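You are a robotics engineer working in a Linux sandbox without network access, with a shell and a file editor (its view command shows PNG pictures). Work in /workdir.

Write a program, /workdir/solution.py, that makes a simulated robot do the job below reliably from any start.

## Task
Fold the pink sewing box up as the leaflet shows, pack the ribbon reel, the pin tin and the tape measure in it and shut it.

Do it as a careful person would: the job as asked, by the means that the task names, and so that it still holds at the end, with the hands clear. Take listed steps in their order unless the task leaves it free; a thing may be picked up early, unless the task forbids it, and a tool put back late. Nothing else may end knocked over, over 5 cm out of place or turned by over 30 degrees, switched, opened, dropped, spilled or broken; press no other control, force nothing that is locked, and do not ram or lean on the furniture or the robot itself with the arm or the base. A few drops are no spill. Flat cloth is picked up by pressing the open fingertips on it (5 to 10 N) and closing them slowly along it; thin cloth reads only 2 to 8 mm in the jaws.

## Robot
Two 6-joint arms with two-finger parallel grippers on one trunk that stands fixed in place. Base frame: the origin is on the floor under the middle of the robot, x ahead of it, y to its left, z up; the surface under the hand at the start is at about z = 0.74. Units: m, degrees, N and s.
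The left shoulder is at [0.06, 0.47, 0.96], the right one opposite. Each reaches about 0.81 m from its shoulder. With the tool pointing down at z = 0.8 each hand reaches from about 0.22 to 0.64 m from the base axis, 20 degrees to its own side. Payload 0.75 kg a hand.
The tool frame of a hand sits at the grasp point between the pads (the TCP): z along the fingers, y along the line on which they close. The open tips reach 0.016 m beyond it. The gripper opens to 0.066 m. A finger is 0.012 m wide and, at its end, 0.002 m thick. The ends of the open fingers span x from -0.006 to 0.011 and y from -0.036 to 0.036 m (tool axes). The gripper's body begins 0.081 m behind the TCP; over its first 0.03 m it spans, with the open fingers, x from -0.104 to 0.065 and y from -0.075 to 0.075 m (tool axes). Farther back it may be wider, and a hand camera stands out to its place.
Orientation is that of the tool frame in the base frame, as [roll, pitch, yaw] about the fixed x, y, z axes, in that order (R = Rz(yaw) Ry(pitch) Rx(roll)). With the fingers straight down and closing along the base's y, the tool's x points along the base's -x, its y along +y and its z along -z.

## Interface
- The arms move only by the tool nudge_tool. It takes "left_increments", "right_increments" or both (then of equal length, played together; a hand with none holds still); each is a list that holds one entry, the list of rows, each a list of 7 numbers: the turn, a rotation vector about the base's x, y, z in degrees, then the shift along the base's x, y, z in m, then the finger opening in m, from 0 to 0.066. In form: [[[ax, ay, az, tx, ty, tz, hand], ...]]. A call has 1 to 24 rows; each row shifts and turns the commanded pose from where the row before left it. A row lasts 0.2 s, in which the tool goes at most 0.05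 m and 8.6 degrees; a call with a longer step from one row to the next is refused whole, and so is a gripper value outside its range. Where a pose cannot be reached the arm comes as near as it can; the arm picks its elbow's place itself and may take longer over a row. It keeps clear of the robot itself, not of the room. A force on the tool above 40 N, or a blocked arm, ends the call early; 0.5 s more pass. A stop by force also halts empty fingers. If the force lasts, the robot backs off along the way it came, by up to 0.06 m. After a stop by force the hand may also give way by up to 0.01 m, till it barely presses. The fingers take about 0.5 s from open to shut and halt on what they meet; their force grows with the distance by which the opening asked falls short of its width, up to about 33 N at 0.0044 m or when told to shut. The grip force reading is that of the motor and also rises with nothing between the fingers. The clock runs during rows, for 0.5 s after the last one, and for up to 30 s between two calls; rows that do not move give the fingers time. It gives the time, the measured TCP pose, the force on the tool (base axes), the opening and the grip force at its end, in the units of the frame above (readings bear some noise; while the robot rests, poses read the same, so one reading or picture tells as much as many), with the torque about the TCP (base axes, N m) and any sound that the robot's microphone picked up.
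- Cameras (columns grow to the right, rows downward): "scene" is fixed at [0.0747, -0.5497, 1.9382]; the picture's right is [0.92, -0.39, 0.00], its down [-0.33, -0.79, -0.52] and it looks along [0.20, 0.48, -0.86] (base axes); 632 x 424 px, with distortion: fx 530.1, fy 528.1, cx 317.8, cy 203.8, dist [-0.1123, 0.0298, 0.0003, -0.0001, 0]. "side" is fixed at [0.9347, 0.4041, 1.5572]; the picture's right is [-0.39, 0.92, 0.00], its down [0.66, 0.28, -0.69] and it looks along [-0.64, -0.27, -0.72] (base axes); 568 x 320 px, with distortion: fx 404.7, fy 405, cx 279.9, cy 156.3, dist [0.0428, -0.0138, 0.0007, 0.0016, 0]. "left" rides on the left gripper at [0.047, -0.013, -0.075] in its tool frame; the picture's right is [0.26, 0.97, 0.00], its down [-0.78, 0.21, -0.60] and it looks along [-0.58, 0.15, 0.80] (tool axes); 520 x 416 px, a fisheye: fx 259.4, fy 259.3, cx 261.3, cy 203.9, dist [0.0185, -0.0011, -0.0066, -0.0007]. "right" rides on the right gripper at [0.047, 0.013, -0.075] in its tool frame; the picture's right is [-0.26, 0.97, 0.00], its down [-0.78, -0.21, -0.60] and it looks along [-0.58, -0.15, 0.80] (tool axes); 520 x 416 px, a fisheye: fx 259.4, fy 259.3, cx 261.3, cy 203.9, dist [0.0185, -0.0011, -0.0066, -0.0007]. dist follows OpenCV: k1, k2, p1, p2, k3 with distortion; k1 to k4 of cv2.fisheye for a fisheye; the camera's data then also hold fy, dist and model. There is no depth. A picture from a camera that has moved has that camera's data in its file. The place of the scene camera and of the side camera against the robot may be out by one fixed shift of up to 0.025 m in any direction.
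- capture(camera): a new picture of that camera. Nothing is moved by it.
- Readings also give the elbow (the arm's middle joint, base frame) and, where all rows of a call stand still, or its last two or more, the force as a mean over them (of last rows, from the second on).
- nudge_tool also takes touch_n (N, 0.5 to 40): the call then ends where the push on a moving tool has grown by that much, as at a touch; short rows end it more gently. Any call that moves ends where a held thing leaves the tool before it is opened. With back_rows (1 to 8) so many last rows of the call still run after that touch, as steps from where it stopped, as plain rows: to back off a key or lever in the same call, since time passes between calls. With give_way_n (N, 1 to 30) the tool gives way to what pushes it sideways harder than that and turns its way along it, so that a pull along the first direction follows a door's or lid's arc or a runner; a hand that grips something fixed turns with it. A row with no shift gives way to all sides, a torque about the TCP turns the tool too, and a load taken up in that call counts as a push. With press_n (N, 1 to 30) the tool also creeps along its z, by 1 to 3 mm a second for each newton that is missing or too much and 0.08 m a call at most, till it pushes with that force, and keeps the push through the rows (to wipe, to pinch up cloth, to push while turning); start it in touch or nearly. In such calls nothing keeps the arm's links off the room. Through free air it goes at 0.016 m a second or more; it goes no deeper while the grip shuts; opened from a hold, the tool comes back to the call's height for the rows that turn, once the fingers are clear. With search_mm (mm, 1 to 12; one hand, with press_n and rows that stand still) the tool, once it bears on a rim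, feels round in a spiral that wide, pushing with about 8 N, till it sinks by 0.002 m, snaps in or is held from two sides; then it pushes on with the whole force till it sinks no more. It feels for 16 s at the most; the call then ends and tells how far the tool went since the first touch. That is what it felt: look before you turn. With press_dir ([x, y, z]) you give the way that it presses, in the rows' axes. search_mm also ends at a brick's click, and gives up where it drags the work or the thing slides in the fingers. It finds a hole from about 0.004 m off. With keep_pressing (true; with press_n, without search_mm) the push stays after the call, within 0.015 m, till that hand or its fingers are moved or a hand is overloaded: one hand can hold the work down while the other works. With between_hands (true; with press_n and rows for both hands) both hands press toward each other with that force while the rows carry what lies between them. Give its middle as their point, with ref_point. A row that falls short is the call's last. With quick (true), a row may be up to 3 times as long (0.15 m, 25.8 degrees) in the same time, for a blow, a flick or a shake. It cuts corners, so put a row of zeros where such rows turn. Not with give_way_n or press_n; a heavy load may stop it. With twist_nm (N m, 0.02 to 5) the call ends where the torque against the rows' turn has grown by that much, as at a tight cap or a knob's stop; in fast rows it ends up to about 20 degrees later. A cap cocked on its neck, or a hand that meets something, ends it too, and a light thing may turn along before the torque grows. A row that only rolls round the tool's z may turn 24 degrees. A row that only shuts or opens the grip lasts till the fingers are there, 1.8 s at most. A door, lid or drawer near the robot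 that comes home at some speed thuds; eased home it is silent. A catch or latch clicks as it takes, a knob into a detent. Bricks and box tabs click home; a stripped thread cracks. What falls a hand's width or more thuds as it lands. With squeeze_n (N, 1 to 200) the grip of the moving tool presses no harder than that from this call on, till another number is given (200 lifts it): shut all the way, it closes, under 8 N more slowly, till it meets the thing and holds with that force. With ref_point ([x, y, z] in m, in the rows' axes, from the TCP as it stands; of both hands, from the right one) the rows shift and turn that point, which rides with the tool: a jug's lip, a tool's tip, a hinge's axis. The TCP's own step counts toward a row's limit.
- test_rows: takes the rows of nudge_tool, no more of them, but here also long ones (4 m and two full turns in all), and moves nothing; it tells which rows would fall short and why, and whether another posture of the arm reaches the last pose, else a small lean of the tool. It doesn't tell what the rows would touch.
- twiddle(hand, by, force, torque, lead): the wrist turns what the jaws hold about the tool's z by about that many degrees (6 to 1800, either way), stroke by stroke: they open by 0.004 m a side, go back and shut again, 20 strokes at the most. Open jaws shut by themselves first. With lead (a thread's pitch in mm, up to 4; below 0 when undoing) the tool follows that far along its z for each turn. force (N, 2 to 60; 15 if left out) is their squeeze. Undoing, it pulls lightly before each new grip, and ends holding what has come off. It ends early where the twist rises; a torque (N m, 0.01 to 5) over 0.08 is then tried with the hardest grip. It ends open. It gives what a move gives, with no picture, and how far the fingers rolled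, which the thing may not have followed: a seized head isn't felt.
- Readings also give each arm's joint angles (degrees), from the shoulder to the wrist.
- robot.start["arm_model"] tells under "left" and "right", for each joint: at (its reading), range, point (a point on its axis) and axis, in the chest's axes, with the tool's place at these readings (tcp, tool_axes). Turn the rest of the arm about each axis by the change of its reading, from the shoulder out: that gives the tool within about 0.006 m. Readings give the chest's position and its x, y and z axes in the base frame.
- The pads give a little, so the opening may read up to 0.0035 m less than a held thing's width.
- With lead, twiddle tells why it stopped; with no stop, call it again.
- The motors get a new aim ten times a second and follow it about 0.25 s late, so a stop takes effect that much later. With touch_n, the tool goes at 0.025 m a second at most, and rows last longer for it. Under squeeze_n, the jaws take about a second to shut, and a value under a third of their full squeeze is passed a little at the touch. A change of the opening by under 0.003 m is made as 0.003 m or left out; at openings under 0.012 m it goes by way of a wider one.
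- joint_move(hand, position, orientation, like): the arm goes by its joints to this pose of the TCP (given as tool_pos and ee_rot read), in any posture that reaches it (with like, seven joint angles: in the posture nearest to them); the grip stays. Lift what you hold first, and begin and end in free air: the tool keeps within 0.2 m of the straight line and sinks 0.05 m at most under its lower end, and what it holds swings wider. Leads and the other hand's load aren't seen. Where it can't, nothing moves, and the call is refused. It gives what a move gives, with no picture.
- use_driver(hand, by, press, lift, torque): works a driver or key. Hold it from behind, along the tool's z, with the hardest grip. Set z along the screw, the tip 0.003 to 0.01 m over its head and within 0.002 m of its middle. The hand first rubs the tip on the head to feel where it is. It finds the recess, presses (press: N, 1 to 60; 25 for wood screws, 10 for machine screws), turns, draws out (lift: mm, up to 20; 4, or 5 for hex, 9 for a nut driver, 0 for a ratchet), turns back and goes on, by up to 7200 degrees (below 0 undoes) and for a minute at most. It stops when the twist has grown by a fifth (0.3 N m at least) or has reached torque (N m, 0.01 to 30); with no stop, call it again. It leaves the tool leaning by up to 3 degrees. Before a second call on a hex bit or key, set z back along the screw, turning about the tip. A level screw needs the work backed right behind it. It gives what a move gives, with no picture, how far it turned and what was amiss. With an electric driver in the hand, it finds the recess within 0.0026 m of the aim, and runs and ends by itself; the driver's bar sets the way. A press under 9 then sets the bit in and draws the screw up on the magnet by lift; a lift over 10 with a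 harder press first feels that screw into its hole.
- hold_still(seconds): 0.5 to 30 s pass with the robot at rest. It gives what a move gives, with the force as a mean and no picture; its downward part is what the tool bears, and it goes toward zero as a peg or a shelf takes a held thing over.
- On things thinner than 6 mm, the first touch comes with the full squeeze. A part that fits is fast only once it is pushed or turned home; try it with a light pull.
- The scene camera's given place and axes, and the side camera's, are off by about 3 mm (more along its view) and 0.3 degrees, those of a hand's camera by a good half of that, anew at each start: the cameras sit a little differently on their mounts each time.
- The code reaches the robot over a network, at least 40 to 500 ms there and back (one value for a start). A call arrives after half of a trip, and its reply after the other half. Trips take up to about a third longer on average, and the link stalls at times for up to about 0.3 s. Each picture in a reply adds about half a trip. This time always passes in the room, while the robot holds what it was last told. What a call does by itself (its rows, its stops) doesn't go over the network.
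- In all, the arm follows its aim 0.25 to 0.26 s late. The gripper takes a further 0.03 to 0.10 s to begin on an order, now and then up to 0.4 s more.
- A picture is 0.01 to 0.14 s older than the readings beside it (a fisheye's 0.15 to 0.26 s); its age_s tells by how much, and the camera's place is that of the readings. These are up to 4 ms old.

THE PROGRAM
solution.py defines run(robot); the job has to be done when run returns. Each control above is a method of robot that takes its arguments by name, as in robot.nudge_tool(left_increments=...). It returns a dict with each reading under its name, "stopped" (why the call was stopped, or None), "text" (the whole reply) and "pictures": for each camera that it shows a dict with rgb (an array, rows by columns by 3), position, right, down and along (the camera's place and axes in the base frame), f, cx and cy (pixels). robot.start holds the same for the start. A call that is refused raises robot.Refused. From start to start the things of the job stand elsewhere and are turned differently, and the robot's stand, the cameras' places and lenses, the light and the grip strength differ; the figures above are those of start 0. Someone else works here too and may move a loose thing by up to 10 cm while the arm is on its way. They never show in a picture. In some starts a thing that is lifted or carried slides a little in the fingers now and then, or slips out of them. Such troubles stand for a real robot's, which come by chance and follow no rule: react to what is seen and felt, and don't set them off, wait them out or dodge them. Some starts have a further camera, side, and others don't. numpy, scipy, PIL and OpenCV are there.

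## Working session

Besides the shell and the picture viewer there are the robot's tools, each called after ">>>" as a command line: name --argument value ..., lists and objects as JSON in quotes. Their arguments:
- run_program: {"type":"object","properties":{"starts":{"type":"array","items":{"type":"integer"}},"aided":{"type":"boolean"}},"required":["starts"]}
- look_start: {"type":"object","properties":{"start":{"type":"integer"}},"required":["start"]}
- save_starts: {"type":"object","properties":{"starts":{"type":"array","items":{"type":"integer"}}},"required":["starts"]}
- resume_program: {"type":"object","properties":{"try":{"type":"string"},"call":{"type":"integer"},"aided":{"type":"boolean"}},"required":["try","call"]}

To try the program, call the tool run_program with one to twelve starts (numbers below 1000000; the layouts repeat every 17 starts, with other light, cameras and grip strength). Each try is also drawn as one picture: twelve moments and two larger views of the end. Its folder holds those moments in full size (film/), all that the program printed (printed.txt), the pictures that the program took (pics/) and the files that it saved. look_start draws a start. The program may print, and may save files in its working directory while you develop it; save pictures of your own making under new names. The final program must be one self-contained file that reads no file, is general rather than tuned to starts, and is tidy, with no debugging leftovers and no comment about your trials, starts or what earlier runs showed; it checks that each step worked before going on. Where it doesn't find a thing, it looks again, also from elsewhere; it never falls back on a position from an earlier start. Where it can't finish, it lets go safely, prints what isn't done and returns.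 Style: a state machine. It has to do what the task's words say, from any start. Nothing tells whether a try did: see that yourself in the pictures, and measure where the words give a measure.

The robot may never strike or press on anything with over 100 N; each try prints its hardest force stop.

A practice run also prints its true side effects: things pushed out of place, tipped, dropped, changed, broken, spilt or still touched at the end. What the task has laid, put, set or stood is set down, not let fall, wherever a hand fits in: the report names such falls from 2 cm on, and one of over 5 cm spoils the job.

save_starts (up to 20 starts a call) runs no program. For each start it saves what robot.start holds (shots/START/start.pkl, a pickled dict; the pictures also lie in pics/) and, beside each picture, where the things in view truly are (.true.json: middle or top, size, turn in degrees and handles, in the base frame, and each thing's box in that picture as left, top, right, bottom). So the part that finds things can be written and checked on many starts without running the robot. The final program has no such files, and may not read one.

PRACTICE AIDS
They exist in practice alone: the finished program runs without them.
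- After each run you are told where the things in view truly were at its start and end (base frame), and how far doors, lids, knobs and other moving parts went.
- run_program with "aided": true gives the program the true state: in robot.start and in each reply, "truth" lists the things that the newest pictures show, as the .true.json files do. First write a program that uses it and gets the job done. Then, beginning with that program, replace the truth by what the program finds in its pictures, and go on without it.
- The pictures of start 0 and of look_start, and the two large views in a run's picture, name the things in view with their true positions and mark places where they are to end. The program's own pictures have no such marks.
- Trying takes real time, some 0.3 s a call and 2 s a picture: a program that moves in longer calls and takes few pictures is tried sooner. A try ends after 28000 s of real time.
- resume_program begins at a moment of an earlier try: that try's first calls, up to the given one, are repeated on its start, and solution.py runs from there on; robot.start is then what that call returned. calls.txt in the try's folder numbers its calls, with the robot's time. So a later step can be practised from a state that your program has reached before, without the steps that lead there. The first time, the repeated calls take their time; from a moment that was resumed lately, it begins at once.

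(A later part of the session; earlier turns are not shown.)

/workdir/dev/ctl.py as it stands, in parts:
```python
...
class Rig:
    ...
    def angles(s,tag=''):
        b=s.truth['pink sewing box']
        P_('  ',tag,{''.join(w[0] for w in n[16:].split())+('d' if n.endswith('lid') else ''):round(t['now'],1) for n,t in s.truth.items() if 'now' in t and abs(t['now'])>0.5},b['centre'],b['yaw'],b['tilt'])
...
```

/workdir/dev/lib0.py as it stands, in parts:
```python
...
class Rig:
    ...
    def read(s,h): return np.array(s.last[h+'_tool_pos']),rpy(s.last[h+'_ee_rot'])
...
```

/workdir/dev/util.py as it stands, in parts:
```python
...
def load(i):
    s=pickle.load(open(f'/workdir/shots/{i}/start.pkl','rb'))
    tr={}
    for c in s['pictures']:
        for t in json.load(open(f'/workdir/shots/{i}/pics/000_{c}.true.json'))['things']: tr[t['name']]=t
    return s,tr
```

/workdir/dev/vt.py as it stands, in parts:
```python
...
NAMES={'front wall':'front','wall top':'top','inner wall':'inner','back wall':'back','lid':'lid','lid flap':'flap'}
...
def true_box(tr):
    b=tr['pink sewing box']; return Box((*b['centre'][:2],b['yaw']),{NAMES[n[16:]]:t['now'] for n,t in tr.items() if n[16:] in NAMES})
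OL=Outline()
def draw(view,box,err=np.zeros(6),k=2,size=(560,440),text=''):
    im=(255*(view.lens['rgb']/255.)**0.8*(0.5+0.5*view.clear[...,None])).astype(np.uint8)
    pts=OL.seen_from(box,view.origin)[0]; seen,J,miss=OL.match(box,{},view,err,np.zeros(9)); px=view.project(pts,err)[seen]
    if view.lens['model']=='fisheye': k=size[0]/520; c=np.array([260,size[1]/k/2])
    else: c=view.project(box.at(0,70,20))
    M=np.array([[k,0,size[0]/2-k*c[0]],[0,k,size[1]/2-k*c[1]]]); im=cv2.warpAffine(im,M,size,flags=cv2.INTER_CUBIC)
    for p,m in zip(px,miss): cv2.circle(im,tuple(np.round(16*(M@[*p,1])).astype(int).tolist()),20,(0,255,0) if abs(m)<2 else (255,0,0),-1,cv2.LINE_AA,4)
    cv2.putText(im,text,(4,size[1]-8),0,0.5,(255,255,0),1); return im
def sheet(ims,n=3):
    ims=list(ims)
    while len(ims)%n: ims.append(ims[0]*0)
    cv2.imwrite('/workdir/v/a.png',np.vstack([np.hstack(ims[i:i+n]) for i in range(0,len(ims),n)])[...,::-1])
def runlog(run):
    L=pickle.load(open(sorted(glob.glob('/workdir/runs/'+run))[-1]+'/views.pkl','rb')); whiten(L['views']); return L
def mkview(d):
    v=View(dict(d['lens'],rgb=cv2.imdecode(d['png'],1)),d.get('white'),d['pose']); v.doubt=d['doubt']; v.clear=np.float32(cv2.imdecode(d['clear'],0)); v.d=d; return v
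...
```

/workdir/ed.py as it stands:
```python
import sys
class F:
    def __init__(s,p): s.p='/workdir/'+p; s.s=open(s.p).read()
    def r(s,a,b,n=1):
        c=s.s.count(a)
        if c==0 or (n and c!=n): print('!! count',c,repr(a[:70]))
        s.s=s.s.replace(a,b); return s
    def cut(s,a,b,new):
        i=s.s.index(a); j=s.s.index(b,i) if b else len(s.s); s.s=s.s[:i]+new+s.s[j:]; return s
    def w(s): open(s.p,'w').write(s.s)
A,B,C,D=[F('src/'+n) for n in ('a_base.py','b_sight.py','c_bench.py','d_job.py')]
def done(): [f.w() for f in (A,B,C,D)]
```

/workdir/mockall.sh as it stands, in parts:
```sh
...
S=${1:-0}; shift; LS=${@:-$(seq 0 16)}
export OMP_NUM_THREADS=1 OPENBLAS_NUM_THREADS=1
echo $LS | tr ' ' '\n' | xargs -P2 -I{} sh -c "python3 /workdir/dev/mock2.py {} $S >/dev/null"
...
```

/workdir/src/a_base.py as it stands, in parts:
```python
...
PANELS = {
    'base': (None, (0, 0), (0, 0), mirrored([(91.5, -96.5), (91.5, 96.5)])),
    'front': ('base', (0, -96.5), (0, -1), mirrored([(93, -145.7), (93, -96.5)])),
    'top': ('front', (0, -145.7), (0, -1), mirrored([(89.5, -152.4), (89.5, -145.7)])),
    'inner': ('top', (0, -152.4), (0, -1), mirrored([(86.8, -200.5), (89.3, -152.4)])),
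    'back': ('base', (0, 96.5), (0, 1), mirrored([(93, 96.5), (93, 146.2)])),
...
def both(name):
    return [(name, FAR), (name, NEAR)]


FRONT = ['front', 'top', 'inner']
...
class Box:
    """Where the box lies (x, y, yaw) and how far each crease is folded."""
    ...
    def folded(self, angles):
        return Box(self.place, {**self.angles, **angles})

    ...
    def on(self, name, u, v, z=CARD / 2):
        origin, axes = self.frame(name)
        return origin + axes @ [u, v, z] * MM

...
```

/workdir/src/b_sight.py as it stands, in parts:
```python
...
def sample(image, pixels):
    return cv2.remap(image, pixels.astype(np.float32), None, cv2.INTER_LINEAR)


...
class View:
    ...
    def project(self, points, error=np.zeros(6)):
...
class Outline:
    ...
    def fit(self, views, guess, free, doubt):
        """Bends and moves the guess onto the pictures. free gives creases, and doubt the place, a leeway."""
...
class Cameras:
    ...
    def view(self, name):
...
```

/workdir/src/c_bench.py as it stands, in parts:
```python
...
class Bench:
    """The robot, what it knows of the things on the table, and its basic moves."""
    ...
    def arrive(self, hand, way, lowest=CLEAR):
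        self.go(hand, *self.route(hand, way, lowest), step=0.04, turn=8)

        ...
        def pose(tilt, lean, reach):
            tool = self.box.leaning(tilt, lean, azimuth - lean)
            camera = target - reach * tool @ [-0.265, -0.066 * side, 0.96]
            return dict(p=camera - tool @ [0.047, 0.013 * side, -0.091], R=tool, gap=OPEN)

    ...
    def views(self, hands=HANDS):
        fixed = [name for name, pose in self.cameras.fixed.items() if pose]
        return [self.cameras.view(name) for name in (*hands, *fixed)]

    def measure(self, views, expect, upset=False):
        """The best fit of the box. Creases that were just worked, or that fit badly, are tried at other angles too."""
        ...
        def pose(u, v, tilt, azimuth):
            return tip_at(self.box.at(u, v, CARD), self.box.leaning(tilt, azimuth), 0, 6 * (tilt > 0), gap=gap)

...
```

```bash
cd /workdir && cat dev/remeasure.py dev/util.py dev/vt.py | cut -c1-260; nproc; ls runs/*/views.pkl | wc -l; ls runs/05[2-5]*/views.pkl | wc -l
```

```text
exec(open('/workdir/dev/vt.py').read()); exec(open('/workdir/src/c_bench.py').read())
class Bn: pass
def bs(b,ref): return ' '.join('%s:%.0f/%.0f'%(short(n),a,ref.angles[n]) for n,a in b.angles.items() if abs(a-ref.angles[n])>TH)
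TH=11
for a in sys.argv[1:]:
    run,*ids=a.split(':'); L=runlog(run)
    for i in (map(int,ids[0].split(',')) if ids else range(len(L['looks']))):
        l=L['looks'][i]; b=Bn(); b.box=Box(*l['before']); b.cameras=Bn(); b.cameras.outline=OL; b.latched=(FRONT+both('side')+both('front ear')) if true_box(L['views'][l['views'][-1]]['truth']).angles['inner']>85 else []
        vs=[mkview(L['views'][k]) for k in l['views']]; t=time.time(); f=Bench.measure(b,vs,l['expect'])
        print(run,i,l['state'],'%.2f'%f.share,'cpu %.1f'%(time.time()-t),bs(f.box,true_box(vs[-1].d['truth'])),'doubt',[short(n) for n in f.doubtful])
import cv2,numpy as np,json,pickle
def project(cam,P):
    P=np.asarray(P,float); d=P-np.asarray(cam['position'])
    x=d@np.asarray(cam['right']); y=d@np.asarray(cam['down']); z=d@np.asarray(cam['along'])
    k=cam['dist']
    if cam['model']=='fisheye':
        r=np.hypot(x,y)+1e-12; t=np.arctan2(r,z); t2=t*t
        td=t*(1+t2*(k[0]+t2*(k[1]+t2*(k[2]+t2*k[3]))))
        a=x/r*td; b=y/r*td
        bad=t>1.35
    else:
        a=x/z; b=y/z; r2=a*a+b*b; g=1+r2*(k[0]+r2*(k[1]+r2*k[4]))
        a,b=a*g+2*k[2]*a*b+k[3]*(r2+2*a*a), b*g+k[2]*(r2+2*b*b)+2*k[3]*a*b
        bad=(z<=0)|(r2>1.2)
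    uv=np.stack([cam['cx']+cam['f']*a,cam['cy']+cam['fy']*b],-1)
    uv[bad]=-1e4
    return uv
def rectify(cam,c,yaw,z,ur,vr,res):
    u=np.arange(ur[0],ur[1],res); v=np.arange(vr[1],vr[0],-res)
    U,V=np.meshgrid(u,v); cs,sn=np.cos(yaw),np.sin(yaw)
    P=np.stack([c[0]+cs*U-sn*V,c[1]+sn*U+cs*V,np.full_like(U,z)],-1)
    uv=project(cam,P).astype(np.float32)
    return cv2.remap(cam['rgb'],uv[...,0],uv[...,1],cv2.INTER_CUBIC)
def load(i):
    s=pickle.load(open(f'/workdir/shots/{i}/start.pkl','rb'))
    tr={}
    for c in s['pictures']:
        for t in json.load(open(f'/workdir/shots/{i}/pics/000_{c}.true.json'))['things']: tr[t['name']]=t
    return s,tr
import pickle,glob,time,sys,numpy as np,cv2
np.set_printoptions(precision=1,suppress=True,linewidth=220)
exec(open('/workdir/src/a_base.py').read()+open('/workdir/src/b_sight.py').read())
NAMES={'front wall':'front','wall top':'top','inner wall':'inner','back wall':'back','lid':'lid','lid flap':'flap'}
for k,n in ((-1,'left'),(1,'right')): NAMES.update({n+' side':('side',k),n+' front ear':('front ear',k),n+' back ear':('back ear',k),n+' lid wing':('wing',k)})
def short(n): return n[:2] if isinstance(n,str) else n[0][0]+'-+'[n[1]>0]
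def true_box(tr):
    b=tr['pink sewing box']; return Box((*b['centre'][:2],b['yaw']),{NAMES[n[16:]]:t['now'] for n,t in tr.items() if n[16:] in NAMES})
OL=Outline()
def draw(view,box,err=np.zeros(6),k=2,size=(560,440),text=''):
    im=(255*(view.lens['rgb']/255.)**0.8*(0.5+0.5*view.clear[...,None])).astype(np.uint8)
    pts=OL.seen_from(box,view.origin)[0]; seen,J,miss=OL.match(box,{},view,err,np.zeros(9)); px=view.project(pts,err)[seen]
    if view.lens['model']=='fisheye': k=size[0]/520; c=np.array([260,size[1]/k/2])
    else: c=view.project(box.at(0,70,20))
    M=np.array([[k,0,size[0]/2-k*c[0]],[0,k,size[1]/2-k*c[1]]]); im=cv2.warpAffine(im,M,size,flags=cv2.INTER_CUBIC)
    for p,m in zip(px,miss): cv2.circle(im,tuple(np.round(16*(M@[*p,1])).astype(int).tolist()),20,(0,255,0) if abs(m)<2 else (255,0,0),-1,cv2.LINE_AA,4)
    cv2.putText(im,text,(4,size[1]-8),0,0.5,(255,255,0),1); return im
def sheet(ims,n=3):
    ims=list(ims)
    while len(ims)%n: ims.append(ims[0]*0)
    cv2.imwrite('/workdir/v/a.png',np.vstack([np.hstack(ims[i:i+n]) for i in range(0,len(ims),n)])[...,::-1])
def runlog(run):
    L=pickle.load(open(sorted(glob.glob('/workdir/runs/'+run))[-1]+'/views.pkl','rb')); whiten(L['views']); return L
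def mkview(d):
    v=View(dict(d['lens'],rgb=cv2.imdecode(d['png'],1)),d.get('white'),d['pose']); v.doubt=d['doubt']; v.clear=np.float32(cv2.imdecode(d['clear'],0)); v.d=d; return v
def views_of(run):
    L=pickle.load(open(run+'/views.pkl','rb')); V=L['views'] if isinstance(L,dict) else L[0]; return whiten(V)
def whiten(V):
    W={}
    for d in V:
        if 'white' not in d:
            if d['cam'] not in W: W[d['cam']]=mkview(d).white
            d['white']=W[d['cam']]
    return V
2
99
24
```

```bash
cd /workdir && cat > /tmp/v1.py <<'E'
exec(open('/workdir/dev/vt.py').read())
L=runlog('060_start363'); l=L['looks'][22]
vs=[mkview(L['views'][k]) for k in l['views']]
latched=FRONT+both('side')+both('front ear')
guess=Box(*l['before']).folded({**dict.fromkeys(latched,90),**l['expect']})
free={n:4 for n,a in guess.angles.items() if abs(a)>4}; free.update(dict.fromkeys(l['expect'],12))
f=OL.fit(vs,guess,free,(0.008,0.008,3)); g=OL.fit(vs,Box(*l['after']),free,(0.003,0.003,1))
print(f.merit,f.box.angles['wing',-1],f.doubtful,g.merit,g.box.angles['wing',-1],g.doubtful)
sheet([draw(v,h.box,h.errors[6*i:6*i+6],k=2.2,size=(500,400),text=v.d['cam']) for h in (f,g) for i,v in enumerate(vs)],4)
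E
python3 /tmp/v1.py
```

```text
416.6 86.74563363566243 [] 455.2 -54.291616556133164 [('wing', -1)]
```

View /workdir/v/a.png

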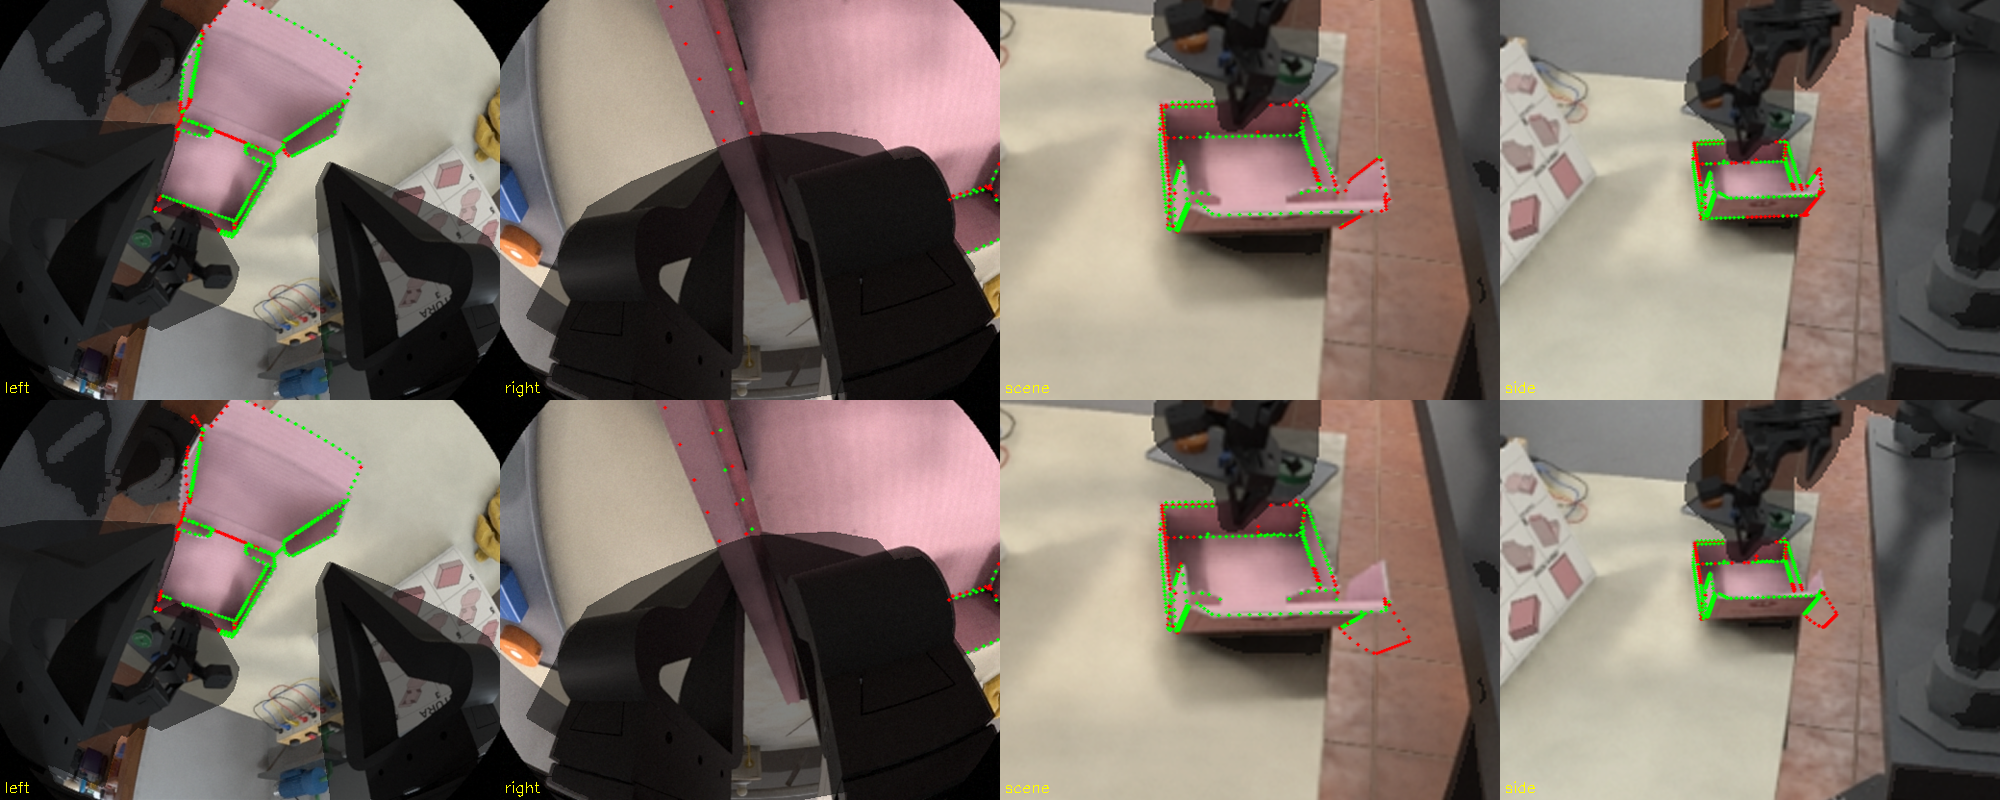

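```bash
cd /workdir && cat > /tmp/v2.py <<'E'
exec(open('/workdir/dev/vt.py').read())
runs=sorted(glob.glob('/workdir/runs/05[45]_*/views.pkl')+glob.glob('/workdir/runs/060_*/views.pkl'))
H={}
for r in runs:
    L=runlog(r.split('/')[-2])
    for l in L['looks'][::3]:
        for k in l['views']:
            d=L['views'][k]
            if d['cam']=='right': continue
            v=mkview(d); tb=true_box(L['views'][l['views'][-1]]['truth']); b=Box(l['after'][0],tb.angles)
            m=np.zeros(v.light.shape,np.uint8)
            for n in PANELS:
                c=np.array(PANELS[n][3],float); c=np.vstack([np.linspace(a,e,6) for a,e in zip(c,np.roll(c,-1,0))])
                cv2.fillPoly(m,[np.int32(v.project(np.array([b.on(n,*p) for p in c])))],1)
            ins=cv2.erode(m,np.ones((9,9)))*(v.clear>0)*(v.light>45)>0
            out=(cv2.dilate(m,np.ones((31,31)))-cv2.dilate(m,np.ones((13,13))))*(v.clear>0)*(v.light>45)>0
            for nm,s in (('in',ins),('out',out)):
                h=np.histogram2d(v.blue[s],v.red[s],200,[[-.4,.6],[-.2,.8]])[0]
                H[d['cam'],nm]=H.get((d['cam'],nm),0)+h
ims=[]
for nm in ('in','out'):
  for cam in ('left','scene','side'):
    h=np.log1p(H[cam,nm]); im=cv2.applyColorMap(np.uint8(255*h/h.max()),cv2.COLORMAP_JET)[::-1,:,::-1]; im=cv2.resize(im,(500,500),interpolation=0)
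    P=lambda r,b:(int((r+.2)*500),int((.6-b)*500))
    for t in np.arange(-.4,.8,.1): cv2.line(im,P(t,-.4),P(t,.6),(255,255,255) if abs(t)<.01 else (90,90,90)); cv2.line(im,P(-.2,t),P(.8,t),(255,255,255) if abs(t)<.01 else (90,90,90))
    cv2.line(im,P(-.2,.42),P(.62,-.4),(0,0,0),2); cv2.putText(im,cam+' '+nm,(5,20),0,.7,(255,255,255),2); ims.append(im)
sheet(ims,3)
E
time python3 /tmp/v2.py; grep -n "\.pink" src/*.py | cut -c1-170
```

```text
src/b_sight.py:37:        self.pink = self.red + self.blue
src/b_sight.py:84:        return np.where((self.pink > 0.22) & (self.blue > 0) & (self.red > 0), 1.0, -1.0) * (self.light > 50)
src/b_sight.py:87:        return np.clip((-self.pink - 0.25) / 0.12, -1, 1) - 2 * (self.red > -0.08) * (self.pink < -0.25)
src/b_sight.py:135:    image = np.where(view.glare & (name in NOTIONS) & (view.pink < 0.22), 0, colour(view))
src/b_sight.py:242:        pink, light, clear = (sample(image, lines) for image in (view.pink, view.light, view.clear))
real	0m35.671s
user	0m31.031s
sys	0m0.894s
```

View /workdir/v/a.png

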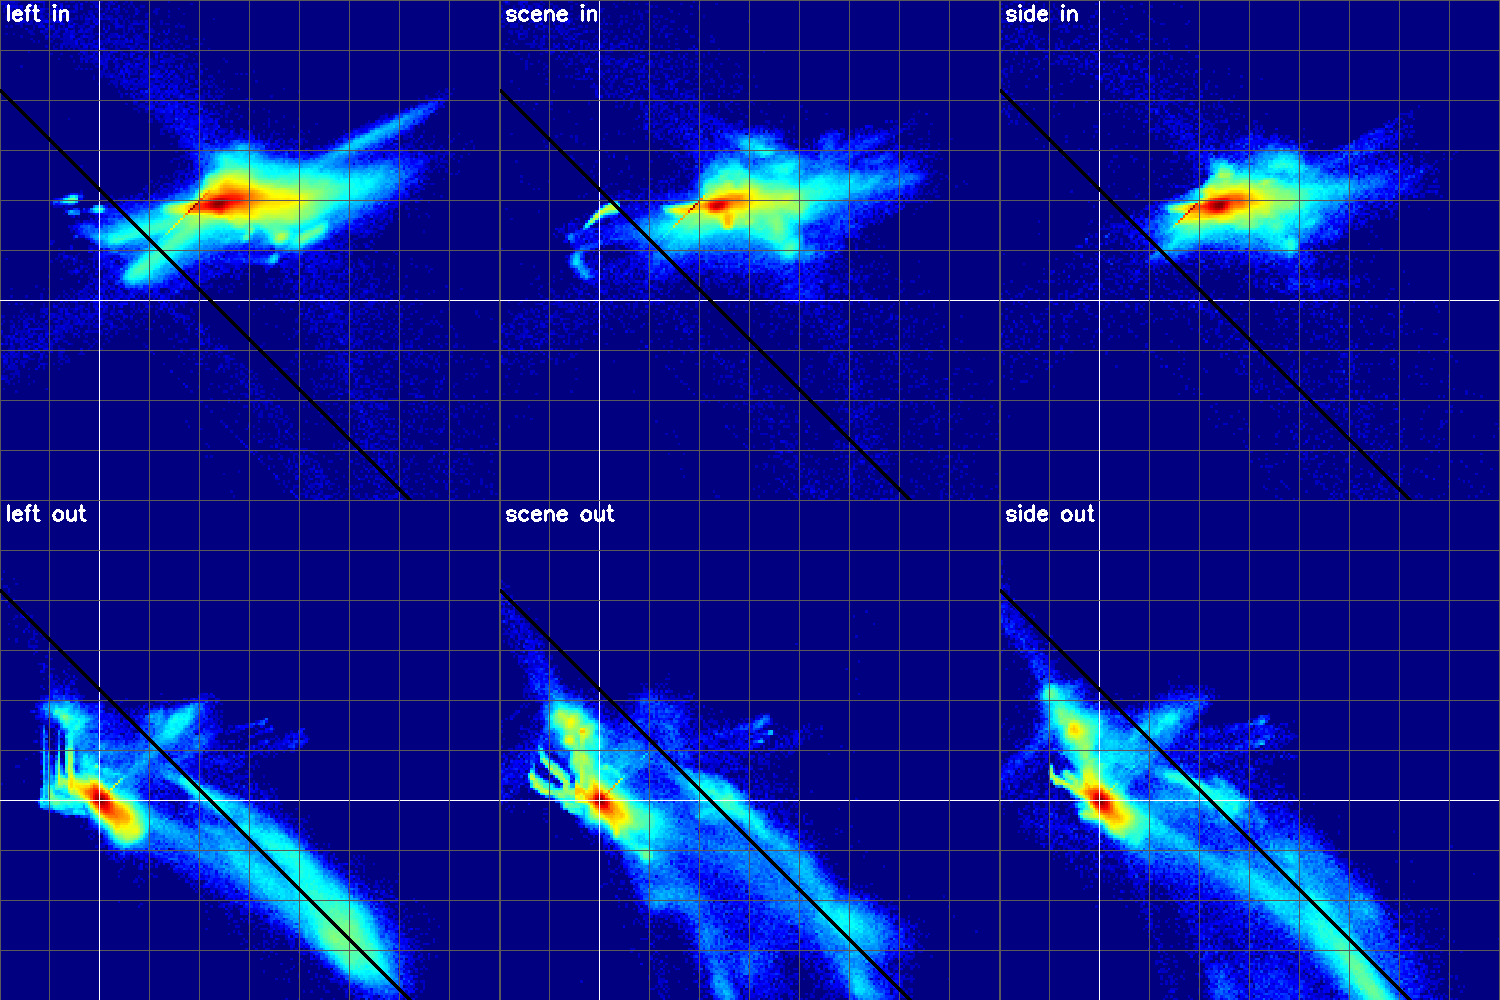

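```bash
cd /workdir && mkdir -p /tmp/old && cp src/*.py /tmp/old/ && cat > dev/bench.py <<'E'
import sys,os
os.environ['OMP_NUM_THREADS']=os.environ['OPENBLAS_NUM_THREADS']='1'
SRC=sys.argv[1]; OUT=sys.argv[2]
exec(open('/workdir/dev/vt.py').read().replace('/workdir/src/',SRC+'/')); exec(open(SRC+'/c_bench.py').read())
cv2.setNumThreads(1)
class Bn: pass
runs=sorted(sum([glob.glob('/workdir/runs/%s_*/views.pkl'%p) for p in (sys.argv[3:] or ['054','055','060'])],[]))
res=[]
for r in runs:
    run=r.split('/')[-2]; L=runlog(run)
    for i,l in enumerate(L['looks']):
        d=L['views'][l['views'][-1]]; tb=true_box(d['truth']); fresh={NAMES[n[16:]] for n in d['fresh'] if n[16:] in NAMES}
        b=Bn(); b.box=Box(*l['before']); b.cameras=Bn(); b.cameras.outline=OL; b.latched=(FRONT+both('side')+both('front ear')) if tb.angles['inner']>85 else []
        vs=[mkview(L['views'][k]) for k in l['views']]; t=time.process_time(); f=Bench.measure(b,vs,l['expect'],l['state']=='recover')
        res.append(dict(run=run,i=i,state=l['state'],share=f.share,cpu=time.process_time()-t,d=f.box.place-tb.place,ang=f.box.angles,true=tb.angles,fresh=fresh,doubt=f.doubtful))
pickle.dump(res,open(OUT,'wb'))
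E
cat > dev/bstat.py <<'E'
import pickle,sys,numpy as np
def short(n): return n[:2] if isinstance(n,str) else n[0][0]+'-+'[n[1]>0]
for f in sys.argv[1:]:
    R=pickle.load(open(f,'rb')); print('==',f,len(R),'share %.3f cpu %.2f'%(np.mean([r['share'] for r in R]),np.mean([r['cpu'] for r in R])),'place sd',(np.std([r['d'] for r in R],0)*[1e3,1e3,1]).round(2))
    print(' '.join('%s %.1f/%.1f'%(short(n),np.median(e),np.percentile(e,95)) for n in R[0]['ang'] for e in [[abs(r['ang'][n]-r['true'][n]) for r in R if n in r['fresh'] and abs(r['true'][n])>4]] if e))
    bad=[(r,n) for r in R for n in r['fresh'] if abs(r['ang'][n]-r['true'][n])>13 and not (r['true']['lid']>80 and n[0]=='wing') and not (r['true']['inner']>85 and n in('top','inner'))]
    print(len(bad),'; '.join('%s:%d %s %s %.0f/%.0f'%(r['run'].replace('_start','-'),r['i'],r['state'][:6],short(n),r['ang'][n],r['true'][n]) for r,n in bad))
E
cat > _e.py <<'E'
from ed import *
B.r("self.pink = self.red + self.blue\n","self.pink = np.minimum(self.red + self.blue, np.maximum(3 * self.blue + 0.03, 0))  # brick red is not pink\n")
B.r("(self.pink > 0.22) & (self.blue > 0) & (self.red > 0)","(self.pink > 0.22) & (self.red > 0)")
D.r('''    pushed = job.tries['clear',] > job.tries['press_lid',]  # a push on the shut box can ease the lid up
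''','''    pushed = ('clear',) in job.done and ('press_lid',) not in job.done
''')
D.r('''        self.arrive('right', pose(tilt, -15))
''','''        self.arrive('right', pose(tilt, -15))
        self.done.discard(('press_lid',))  # the push can ease the lid up
''')
done()
E
python3 _e.py; (python3 dev/bench.py /tmp/old /tmp/b_old.pkl & python3 dev/bench.py /workdir/src /tmp/b_new.pkl; wait); python3 dev/bstat.py /tmp/b_old.pkl /tmp/b_new.pkl
```

```text
== /tmp/b_old.pkl 682 share 0.854 cpu 0.72 place sd [4.11 2.6  0.4 ]
fr 1.0/4.6 to 7.5/10.4 in 7.5/9.5 ba 0.9/2.5 li 1.1/3.0 fl 1.9/8.5 s+ 0.5/3.2 f+ 0.8/2.4 b+ 1.0/2.7 w+ 1.1/10.4 s- 0.8/6.6 f- 1.3/8.1 b- 1.0/3.6 w- 1.7/11.5
19 054-55:17 recove to 74/56; 054-55:17 recove in 0/31; 054-55:18 slide to 81/56; 054-55:18 slide in 0/31; 054-60:13 slide f+ 99/81; 054-60:14 slide f+ 101/81; 054-69:14 slide fr 16/30; 054-69:14 slide f+ 98/83; 054-74:10 ears b f- 4/-11; 054-74:24 shut fl 72/88; 054-74:25 clear fl 71/88; 055-71:16 wrap w- 16/1; 055-85:9 ears b f- 2/-23; 055-90:6 slide f- -1/-16; 060-363:22 wing - w- -41/86; 060-363:23 recove w- -41/86; 060-363:24 recove w- -43/86; 060-363:25 recove w- -43/86; 060-363:26 recove w- -46/86
== /tmp/b_new.pkl 682 share 0.860 cpu 0.69 place sd [4.17 2.58 0.41]
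fr 1.0/4.4 to 7.6/10.6 in 7.5/9.6 ba 0.8/3.5 li 1.0/2.8 fl 1.8/7.0 s+ 0.5/3.3 f+ 0.7/2.4 b+ 1.0/2.8 w+ 1.2/9.8 s- 0.8/6.6 f- 1.3/9.4 b- 1.0/4.1 w- 1.7/9.8
12 054-55:17 recove to 71/56; 054-55:17 recove in 4/31; 054-55:18 slide to 81/56; 054-55:18 slide in 0/31; 054-60:13 slide f+ 100/81; 054-60:14 slide f+ 101/81; 054-74:10 ears b f- 4/-11; 054-74:25 clear fl 72/88; 055-90:6 slide f- -1/-16; 060-356:27 press_ fl 54/87; 060-363:25 recove fl -31/-16; 060-363:26 recove fl -30/-16
```

```bash
cd /workdir && python3 - <<'E'
import pickle,numpy as np,collections
def short(n): return n[:2] if isinstance(n,str) else n[0][0]+'-+'[n[1]>0]
O=pickle.load(open('/tmp/b_old.pkl','rb'));N=pickle.load(open('/tmp/b_new.pkl','rb'))
for R in (O,N):
    print(collections.Counter((r['state'].split()[0],short(n)) for r in R for n in r['doubt']).most_common(40))
for st in ('back','wing 1','wing -1','flap','shut'):
  for R in (O,N):
    S=[r for r in R if r['state']==st and r['true']['lid']<50]
    e=np.array([[r['ang'][n]-r['true'][n] for n in ('back','lid','flap')] for r in S]); e=np.c_[e,e[:,0]+e[:,1]]
    print(st,e.mean(0).round(1),e.std(0).round(1),np.abs(e).max(0).round(1))
for R in (O,N):
    print(np.sort([round(r['ang']['back']+r['ang']['lid'],1) for r in R if r['true']['lid']>80]))
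E
sed -n 290,366p src/b_sight.py
```

```text
[(('slide', 'w-'), 31), (('slide', 'b-'), 7), (('ears', 'w-'), 7), (('side', 'w-'), 6), (('wrap', 'w-'), 6), (('side', 'f-'), 5), (('wrap', 'to'), 5), (('slide', 's-'), 5), (('wrap', 'fr'), 4), (('wing', 'w-'), 4), (('recover', 'w-'), 4), (('side', 'b-'), 3), (('crease', 'w-'), 3), (('square', 'w-'), 3), (('front', 'w-'), 3), (('knee', 'w-'), 3), (('back', 'w-'), 3), (('wing', 'in'), 3), (('slide', 'f-'), 2), (('ears', 'f-'), 2), (('side', 'f+'), 2), (('flap', 'fr'), 2), (('flap', 'to'), 2), (('slide', 'f+'), 2), (('crease', 's-'), 2), (('side', 's-'), 2), (('slide', 'ba'), 2), (('slide', 'li'), 2), (('kink', 'w-'), 2), (('wrap', 'ba'), 2), (('wrap', 'li'), 2), (('shut', 'in'), 2), (('flap', 'in'), 2), (('ears', 's-'), 2), (('shut', 's-'), 1), (('wing', 'f+'), 1), (('shut', 'f+'), 1), (('crease', 'b-'), 1), (('slide', 'fl'), 1), (('ears', 'ba'), 1)]
[(('ears', 'f-'), 5), (('side', 'f-'), 5), (('slide', 'f-'), 4), (('wrap', 'to'), 4), (('back', 'ba'), 4), (('back', 'li'), 4), (('back', 'w+'), 4), (('back', 'w-'), 4), (('wing', 'w-'), 4), (('shut', 'f+'), 3), (('wing', 'in'), 3), (('shut', 'in'), 3), (('wrap', 'in'), 2), (('side', 'f+'), 2), (('shut', 's-'), 2), (('slide', 'b-'), 2), (('wrap', 'fr'), 2), (('side', 'b-'), 2), (('back', 'fl'), 2), (('press_lid', 'fl'), 2), (('ears', 'f+'), 2), (('back', 'f+'), 1), (('wing', 'to'), 1), (('flap', 'in'), 1), (('side', 's-'), 1), (('shut', 'b-'), 1), (('wing', 'f-'), 1), (('shut', 'f-'), 1), (('wing', 'ba'), 1), (('shut', 'fl'), 1), (('clear', 'fl'), 1), (('slide', 'f+'), 1)]
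back [ 1.3 -1.6 -1.5 -0.3] [1.2 3.3 0.2 2.8] [ 4.9 16.9  2.7 14.3]
back [ 1.9 -1.8 -1.5  0.1] [1.3 3.2 0.2 2.8] [ 5.3 16.6  2.7 14.2]
wing 1 [ 0.2  0.1 -0.5  0.3] [1.3 1.6 3.  0.5] [4.5 5.7 6.8 1.3]
wing 1 [ 0.3  0.1 -1.   0.3] [1.3 1.5 2.4 0.4] [4.9 5.7 8.6 1.3]
wing -1 [-0.6  1.4 -2.4  0.8] [1.3 1.7 3.3 0.5] [ 3.8  4.8 10.9  2.3]
wing -1 [-0.6  1.4 -2.7  0.8] [1.4 1.8 2.7 0.5] [ 4.2  6.9 11.9  2.7]
flap [-0.2  0.5 -0.   0.4] [1.4 1.5 1.7 0.4] [5.3 5.3 3.  0.8]
flap [ 0.2  0.2 -0.1  0.3] [1.2 1.4 1.8 0.4] [5.1 5.3 3.8 0.9]
shut [-0.1  0.5 -0.1  0.4] [1.3 1.5 1.7 0.4] [4.7 5.2 3.3 1.1]
shut [ 0.1  0.3 -0.1  0.4] [1.3 1.5 1.7 0.4] [4.8 5.2 3.2 1. ]
[178.1 178.2 178.6 180.1 180.2 180.2 180.2 180.3 180.4 180.4 180.4 180.6
 180.7 180.8 180.9 181.1 181.2 181.3 181.4 181.8 181.8 181.8 182.  182.
 182.  182.1 182.3 182.3 182.3 182.5 182.5 182.6 182.6 183. ]
[175.7 178.  178.6 178.8 178.9 180.  180.5 180.5 180.6 181.  181.  181.2
 181.2 181.2 181.3 181.4 181.4 181.5 181.6 181.8 182.1 182.1 182.1 182.2
 182.2 182.2 182.2 182.2 182.3 182.5 182.6 182.6 182.9 182.9]
class Cameras:
    """Takes views, and learns from views of the flat blank how joints and cameras differ from their readings."""

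    PRIOR = np.array([*np.radians([0.4, 0.8, 0.8, 2, 2, 3]), *[0.0017] * 3, *[0.003] * 3])

    def __init__(self, rig):
        self.rig, self.outline = rig, Outline()
        self.fixed = {name: None for name in rig.robot.start['pictures'] if name not in HANDS}
        self.errors = {hand: np.zeros(12) for hand in HANDS}
        self.whites = {name: View(picture).white for name, picture in rig.robot.start['pictures'].items()}
        self.mounts, self.sightings, self.discord = {}, [], 0

    def hand_pose(self, hand, q, error):
        tcp, tool = chain(hand, q + error[:6])[:2]
        return tcp + tool @ (self.mounts[hand][0] + error[6:9]), tool @ rotation(error[9:]) @ self.mounts[hand][1]

    def view(self, name):
        picture = self.rig.robot.capture(camera=name)['pictures'][name]
        if name in HANDS:
            q = self.rig.arms[name].q
            (tcp, tool), (origin, axes) = chain(name, q)[:2], View.stated_pose(picture)
            self.mounts[name] = (tool.T @ (origin - tcp), tool.T @ axes)
            known = self.hand_pose(name, q, self.errors[name]), (0.002, 0.006)
        else:
            known = (self.fixed[name], (0.002, 0.0005)) if self.fixed[name] else ()
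        view = View(picture, self.whites[name], *known)
        for hand, arm in self.rig.arms.items():
            view.hide(arm, hand == name)
        return view

    def locate(self, view, blank):
        """Where the camera is, judged by the blank alone, and how well that is known; None if it isn't."""
        fit = self.outline.fit([view], blank, {}, (1e-6, 1e-6, 1e-4))
        if fit.found < 35 or fit.share < 0.4:
            return None
        return view.origin + fit.errors[:3], rotation(fit.errors[3:]) @ view.axes, fit.weight

    def sight(self, hand, blank):
        """Adds one view of the blank to the calibration of a hand. Gives the blank as it is now known."""
        view = self.view(hand)
        view.doubt = np.repeat((0.02, 0.06), 3)
        located = self.locate(view, blank)
        if not located:
            return blank
        scatter = np.linalg.inv(located[2]) + np.diag(np.repeat((0.0008, 0.002), 3) ** 2)
        self.sightings.append((hand, self.rig.arms[hand].q, blank.local(located[0]), blank.axes.T @ located[1],
                               np.linalg.cholesky(np.linalg.inv(scatter)).T))

        def misfit(values):
            errors, box = dict(zip(HANDS, values[:24].reshape(2, 12))), Box(values[24:])
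            misses = [error / self.PRIOR for error in errors.values()]
            for name, q, origin, axes, weight in self.sightings:
                place, attitude = self.hand_pose(name, q, errors[name])
                misses.append(weight @ np.r_[(box.local(place) - origin) * MM @ box.axes.T,
                                             rotation_vector(attitude @ (box.axes @ axes).T)])
            return np.concatenate(misses)

        values = least_squares(misfit, np.concatenate([*self.errors.values(), blank.place]),
                               x_scale=[0.01] * 26 + [1], loss='soft_l1', f_scale=3).x
        self.discord = np.abs(misfit(values)).max()
        self.errors = dict(zip(HANDS, values[:24].reshape(2, 12)))
        for name, arm in self.rig.arms.items():
            arm.offset = self.errors[name][:6]
        return Box(values[24:])

    def agree(self):
        counts = Counter(sighting[0] for sighting in self.sightings)
        return min(counts[hand] for hand in HANDS) >= 3 and self.discord < 12

    def settle_fixed(self, blank):
        for name in self.fixed:
            self.fixed[name] = None
            located = self.locate(self.view(name), blank)
            self.fixed[name] = located and located[:2]
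```

```bash
cd /workdir && python3 - <<'E'
import pickle,numpy as np,collections
def short(n): return n[:2] if isinstance(n,str) else n[0][0]+'-+'[n[1]>0]
O=pickle.load(open('/tmp/b_old.pkl','rb'));N=pickle.load(open('/tmp/b_new.pkl','rb'))
for o,r in zip(O,N):
    s=r['ang']['back']+r['ang']['lid']-r['true']['back']-r['true']['lid']
    if abs(s)>3 or r['state'][:4] in('back','wing') and {'back','lid',('wing',-1)}&set(r['doubt']):
        print(r['run'],r['i'],r['state'],'%.2f %.2f'%(o['share'],r['share']),[(short(n),round(o['ang'][n]),round(r['ang'][n]),round(r['true'][n]),n in r['fresh']) for n in('back','lid',('wing',-1))],(r['d']*[1e3,1e3,1]).round(),[short(n) for n in r['doubt']])
E
```

```text
054_start60 16 back 0.75 0.71 [('ba', 40, 39, 38, True), ('li', 7, 9, 8, True), ('w-', 0, 0, 1, True)] [2. 1. 1.] ['ba', 'li', 'w+', 'w-']
054_start60 17 wing 1 0.76 0.74 [('ba', 37, 38, 37, True), ('li', 9, 8, 8, True), ('w-', 0, 0, 1, False)] [ 3. -2.  0.] ['w-']
054_start68 17 back 0.79 0.78 [('ba', 40, 40, 38, True), ('li', 6, 6, 23, False), ('w-', 0, 0, 1, False)] [ 2.  2. -0.] []
055_start91 26 shut 0.72 0.74 [('ba', 89, 86, 89, True), ('li', 89, 90, 93, True), ('w-', 86, 87, 88, True)] [-7. -2.  0.] ['s-']
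055_start96 20 back 0.73 0.67 [('ba', 39, 40, 38, True), ('li', 7, 7, 8, True), ('w-', -4, -4, 1, False)] [-3.  2.  1.] ['ba', 'li', 'w+', 'w-']
055_start96 21 wing 1 0.75 0.75 [('ba', 37, 38, 38, True), ('li', 9, 8, 8, True), ('w-', 1, 1, 1, False)] [-2.  0.  1.] ['w-']
060_start305 20 back 0.76 0.58 [('ba', 43, 43, 38, True), ('li', 3, 4, 9, True), ('w-', 2, 9, 1, False)] [-4.  6.  0.] ['ba', 'li', 'fl', 'w+', 'w-']
060_start305 21 wing 1 0.72 0.62 [('ba', 43, 43, 38, True), ('li', 3, 3, 8, True), ('w-', 2, 2, 1, False)] [-3.  4.  1.] ['ba', 'w-']
060_start305 25 shut 0.84 0.81 [('ba', 89, 88, 90, True), ('li', 91, 91, 92, True), ('w-', 98, 98, 88, True)] [-4. -2.  0.] ['fl']
060_start305 26 press_lid 0.80 0.84 [('ba', 89, 88, 89, True), ('li', 90, 91, 93, True), ('w-', 98, 98, 88, True)] [-4. -1.  1.] ['fl']
060_start305 27 press_lid 0.83 0.82 [('ba', 89, 87, 89, True), ('li', 92, 91, 93, True), ('w-', 98, 98, 88, True)] [-4. -1.  1.] ['fl']
060_start305 28 clear 0.85 0.82 [('ba', 88, 87, 89, True), ('li', 90, 91, 93, True), ('w-', 98, 98, 88, True)] [-4. -1. -0.] ['fl']
060_start363 20 back 0.67 0.56 [('ba', 40, 41, 38, True), ('li', 5, 6, 8, True), ('w-', 0, 0, 0, False)] [-8.  2.  0.] ['ba', 'li', 'fl', 'w+', 'w-']
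060_start363 21 wing 1 0.70 0.68 [('ba', 35, 36, 38, True), ('li', 11, 9, 8, True), ('w-', 0, 15, 0, False)] [-7. -1.  0.] ['w-']
```

```bash
cd /workdir && cat > /tmp/v3.py <<'E'
import sys
ims=[]
for SRC in ('/tmp/old','/workdir/src'):
    exec(open('/workdir/dev/vt.py').read().replace('/workdir/src/',SRC+'/')); exec(open(SRC+'/c_bench.py').read())
    class Bn: pass
    L=runlog(sys.argv[1]); l=L['looks'][int(sys.argv[2])]
    tb=true_box(L['views'][l['views'][-1]]['truth'])
    b=Bn(); b.box=Box(*l['before']); b.cameras=Bn(); b.cameras.outline=OL; b.latched=(FRONT+both('side')+both('front ear')) if tb.angles['inner']>85 else []
    vs=[mkview(L['views'][k]) for k in l['views']]; h=Bench.measure(b,vs,l['expect'],l['state']=='recover')
    print(h.share,h.found,h.merit,h.box.place,h.errors*1000)
    ims+=[draw(v,h.box,h.errors[6*i:6*i+6],k=2.8,size=(620,480),text=v.d['cam']) for i,v in enumerate(vs) if v.d['cam']!='right']
sheet(ims,len(ims)//2)
E
python3 /tmp/v3.py 060_start305 20
```

```text
0.7563710499490316 742.0 447.7 [ 0.4  0.1 13. ] [-0.4  1.5 -0.7  0.1 -3.4  1.   0.  -0.3 -0.  -2.1  0.  -1.3 -0.3 -1.1  0.4  0.   0.1 -0.   0.7 -0.1  1.  -0.1 -0.1  0.1]
0.5760082730093071 557.0 266.90000000000003 [ 0.4  0.1 13.3] [ 0.8 -1.9 -1.5  2.9 -2.1  0.9  0.3  0.8 -0.3 -0.7  0.1 -0.  -1.1  1.  -1.5  0.1  0.1 -0.   0.1  0.   0.4 -0.1 -0.   0. ]
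```

View /workdir/v/a.png

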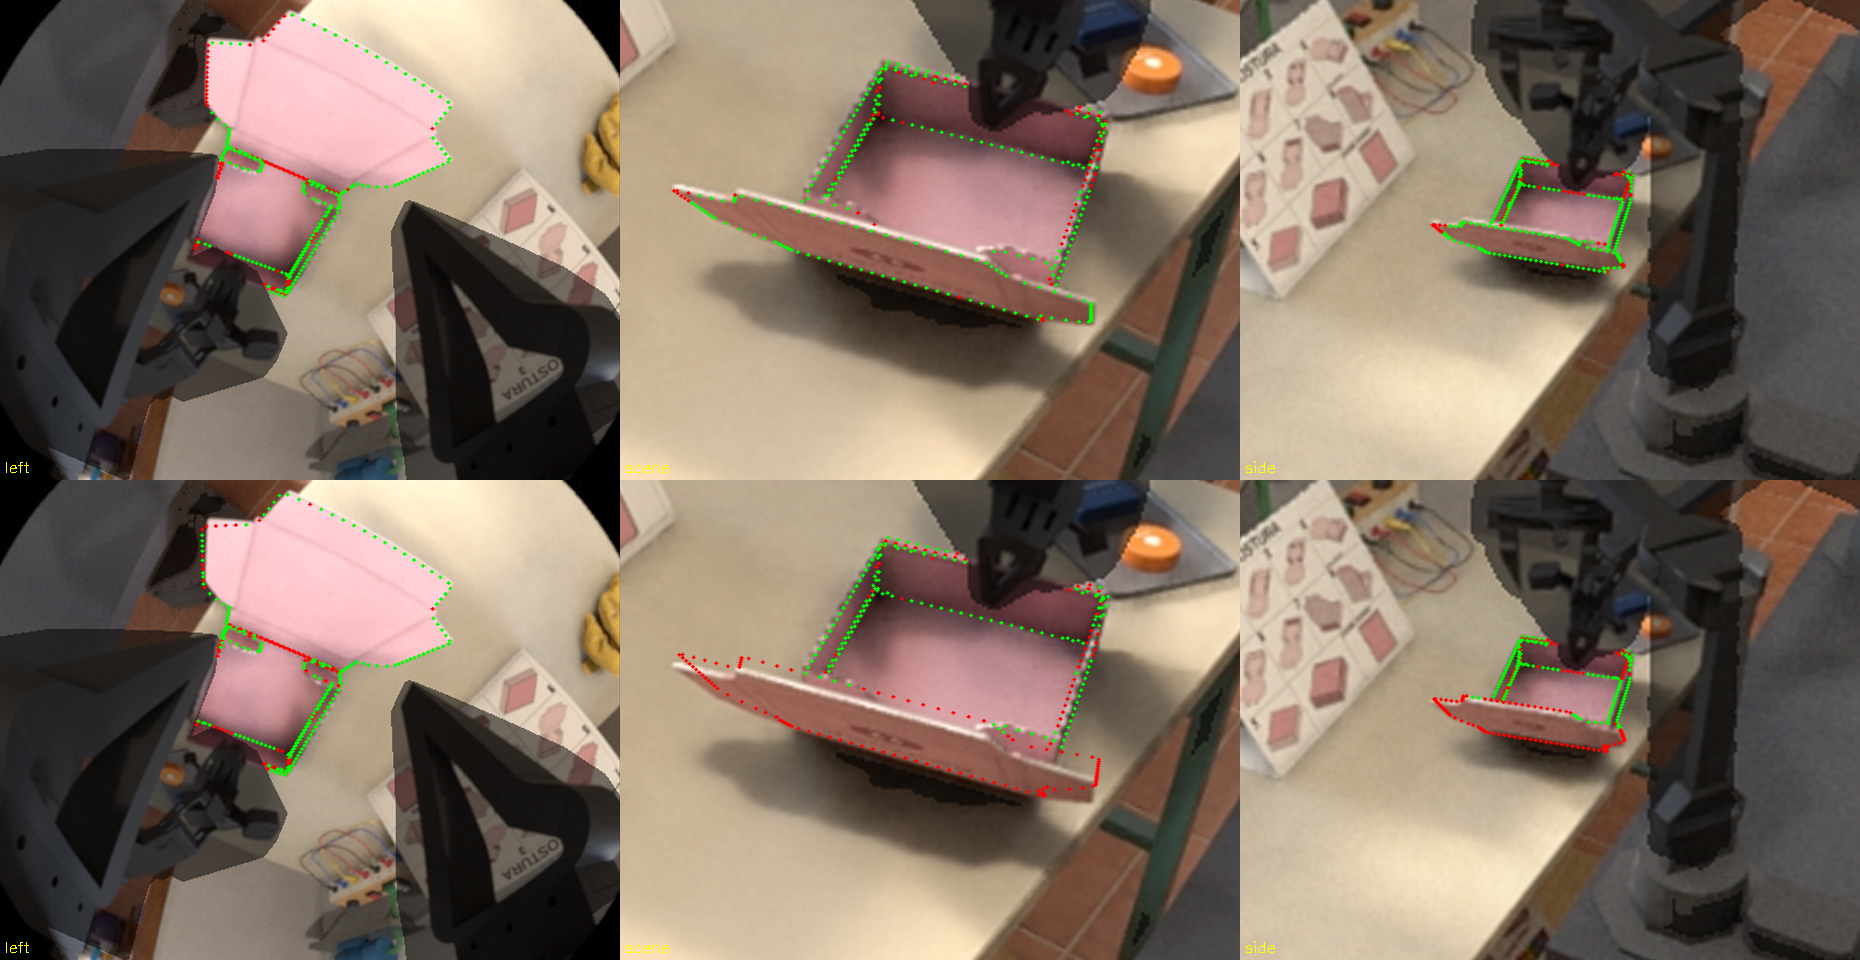

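```bash
cd /workdir && cp /tmp/old/b_sight.py src/b_sight.py && cat > _e.py <<'E'
from ed import *
B.r('''        pink, light, clear = (sample(image, lines) for image in (view.pink, view.light, view.clear))
''','''        pink, blue, light, clear = (sample(image, lines) for image in (view.pink, view.blue, view.light, view.clear))
''')
B.r('''        edge = np.where(backed[seen, None], np.maximum(fade, 0.6 * shade * (np.abs(fade) < 0.1) * (outer > 0.2)),
                        fade * (outer < 0.2))
''','''        against_red = 1.7 * (blue[:, 3:-7] - blue[:, 7:-3]) * (blue[:, :-10] > 0.1) * (blue[:, 10:] < 0.07)
        edge = np.where(backed[seen, None], np.maximum(fade, 0.6 * shade * (np.abs(fade) < 0.1) * (outer > 0.2)),
                        np.where(outer < 0.12, fade, np.maximum(fade * (outer < 0.2), against_red)))
''')
done()
E
python3 _e.py; mkdir -p /tmp/v2 && cp src/*.py /tmp/v2/ && python3 - <<'E'
p='/tmp/v2/b_sight.py'; s=open(p).read()
s=s.replace("np.where(outer < 0.12, fade, np.maximum(fade * (outer < 0.2), against_red))","np.maximum(fade * (outer < 0.2), against_red)"); open(p,'w').write(s)
E
cat >> dev/bstat.py <<'E'
    print('lowest shares',np.sort([r['share'] for r in R])[:12].round(2),'doubts',sum(len(r['doubt']) for r in R)); print('shut',np.sort([round(r['ang']['back']+r['ang']['lid'],1) for r in R if r['true']['lid']>80])[:8])
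E
(timeout 570 python3 dev/bench.py /tmp/v2 /tmp/b_v2.pkl & timeout 570 python3 dev/bench.py /workdir/src /tmp/b_v1.pkl; wait); python3 dev/bstat.py /tmp/b_old.pkl /tmp/b_v1.pkl /tmp/b_v2.pkl
```

```text
== /tmp/b_old.pkl 682 share 0.854 cpu 0.72 place sd [4.11 2.6  0.4 ]
fr 1.0/4.6 to 7.5/10.4 in 7.5/9.5 ba 0.9/2.5 li 1.1/3.0 fl 1.9/8.5 s+ 0.5/3.2 f+ 0.8/2.4 b+ 1.0/2.7 w+ 1.1/10.4 s- 0.8/6.6 f- 1.3/8.1 b- 1.0/3.6 w- 1.7/11.5
19 054-55:17 recove in 0/31; 054-55:17 recove to 74/56; 054-55:18 slide in 0/31; 054-55:18 slide to 81/56; 054-60:13 slide f+ 99/81; 054-60:14 slide f+ 101/81; 054-69:14 slide fr 16/30; 054-69:14 slide f+ 98/83; 054-74:10 ears b f- 4/-11; 054-74:24 shut fl 72/88; 054-74:25 clear fl 71/88; 055-71:16 wrap w- 16/1; 055-85:9 ears b f- 2/-23; 055-90:6 slide f- -1/-16; 060-363:22 wing - w- -41/86; 060-363:23 recove w- -41/86; 060-363:24 recove w- -43/86; 060-363:25 recove w- -43/86; 060-363:26 recove w- -46/86
lowest shares [0.63 0.64 0.65 0.67 0.67 0.67 0.69 0.7  0.7  0.7  0.71 0.71] doubts 159
shut [178.1 178.2 178.6 180.1 180.2 180.2 180.2 180.3]Traceback (most recent call last):
  File "/workdir/dev/bstat.py", line 4, in <module>
    R=pickle.load(open(f,'rb')); print('==',f,len(R),'share %.3f cpu %.2f'%(np.mean([r['share'] for r in R]),np.mean([r['cpu'] for r in R])),'place sd',(np.std([r['d'] for r in R],0)*[1e3,1e3,1]).round(2))
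                  ~~~~^^^^^^^^
FileNotFoundError: [Errno 2] No such file or directory: '/tmp/b_v1.pkl'
```

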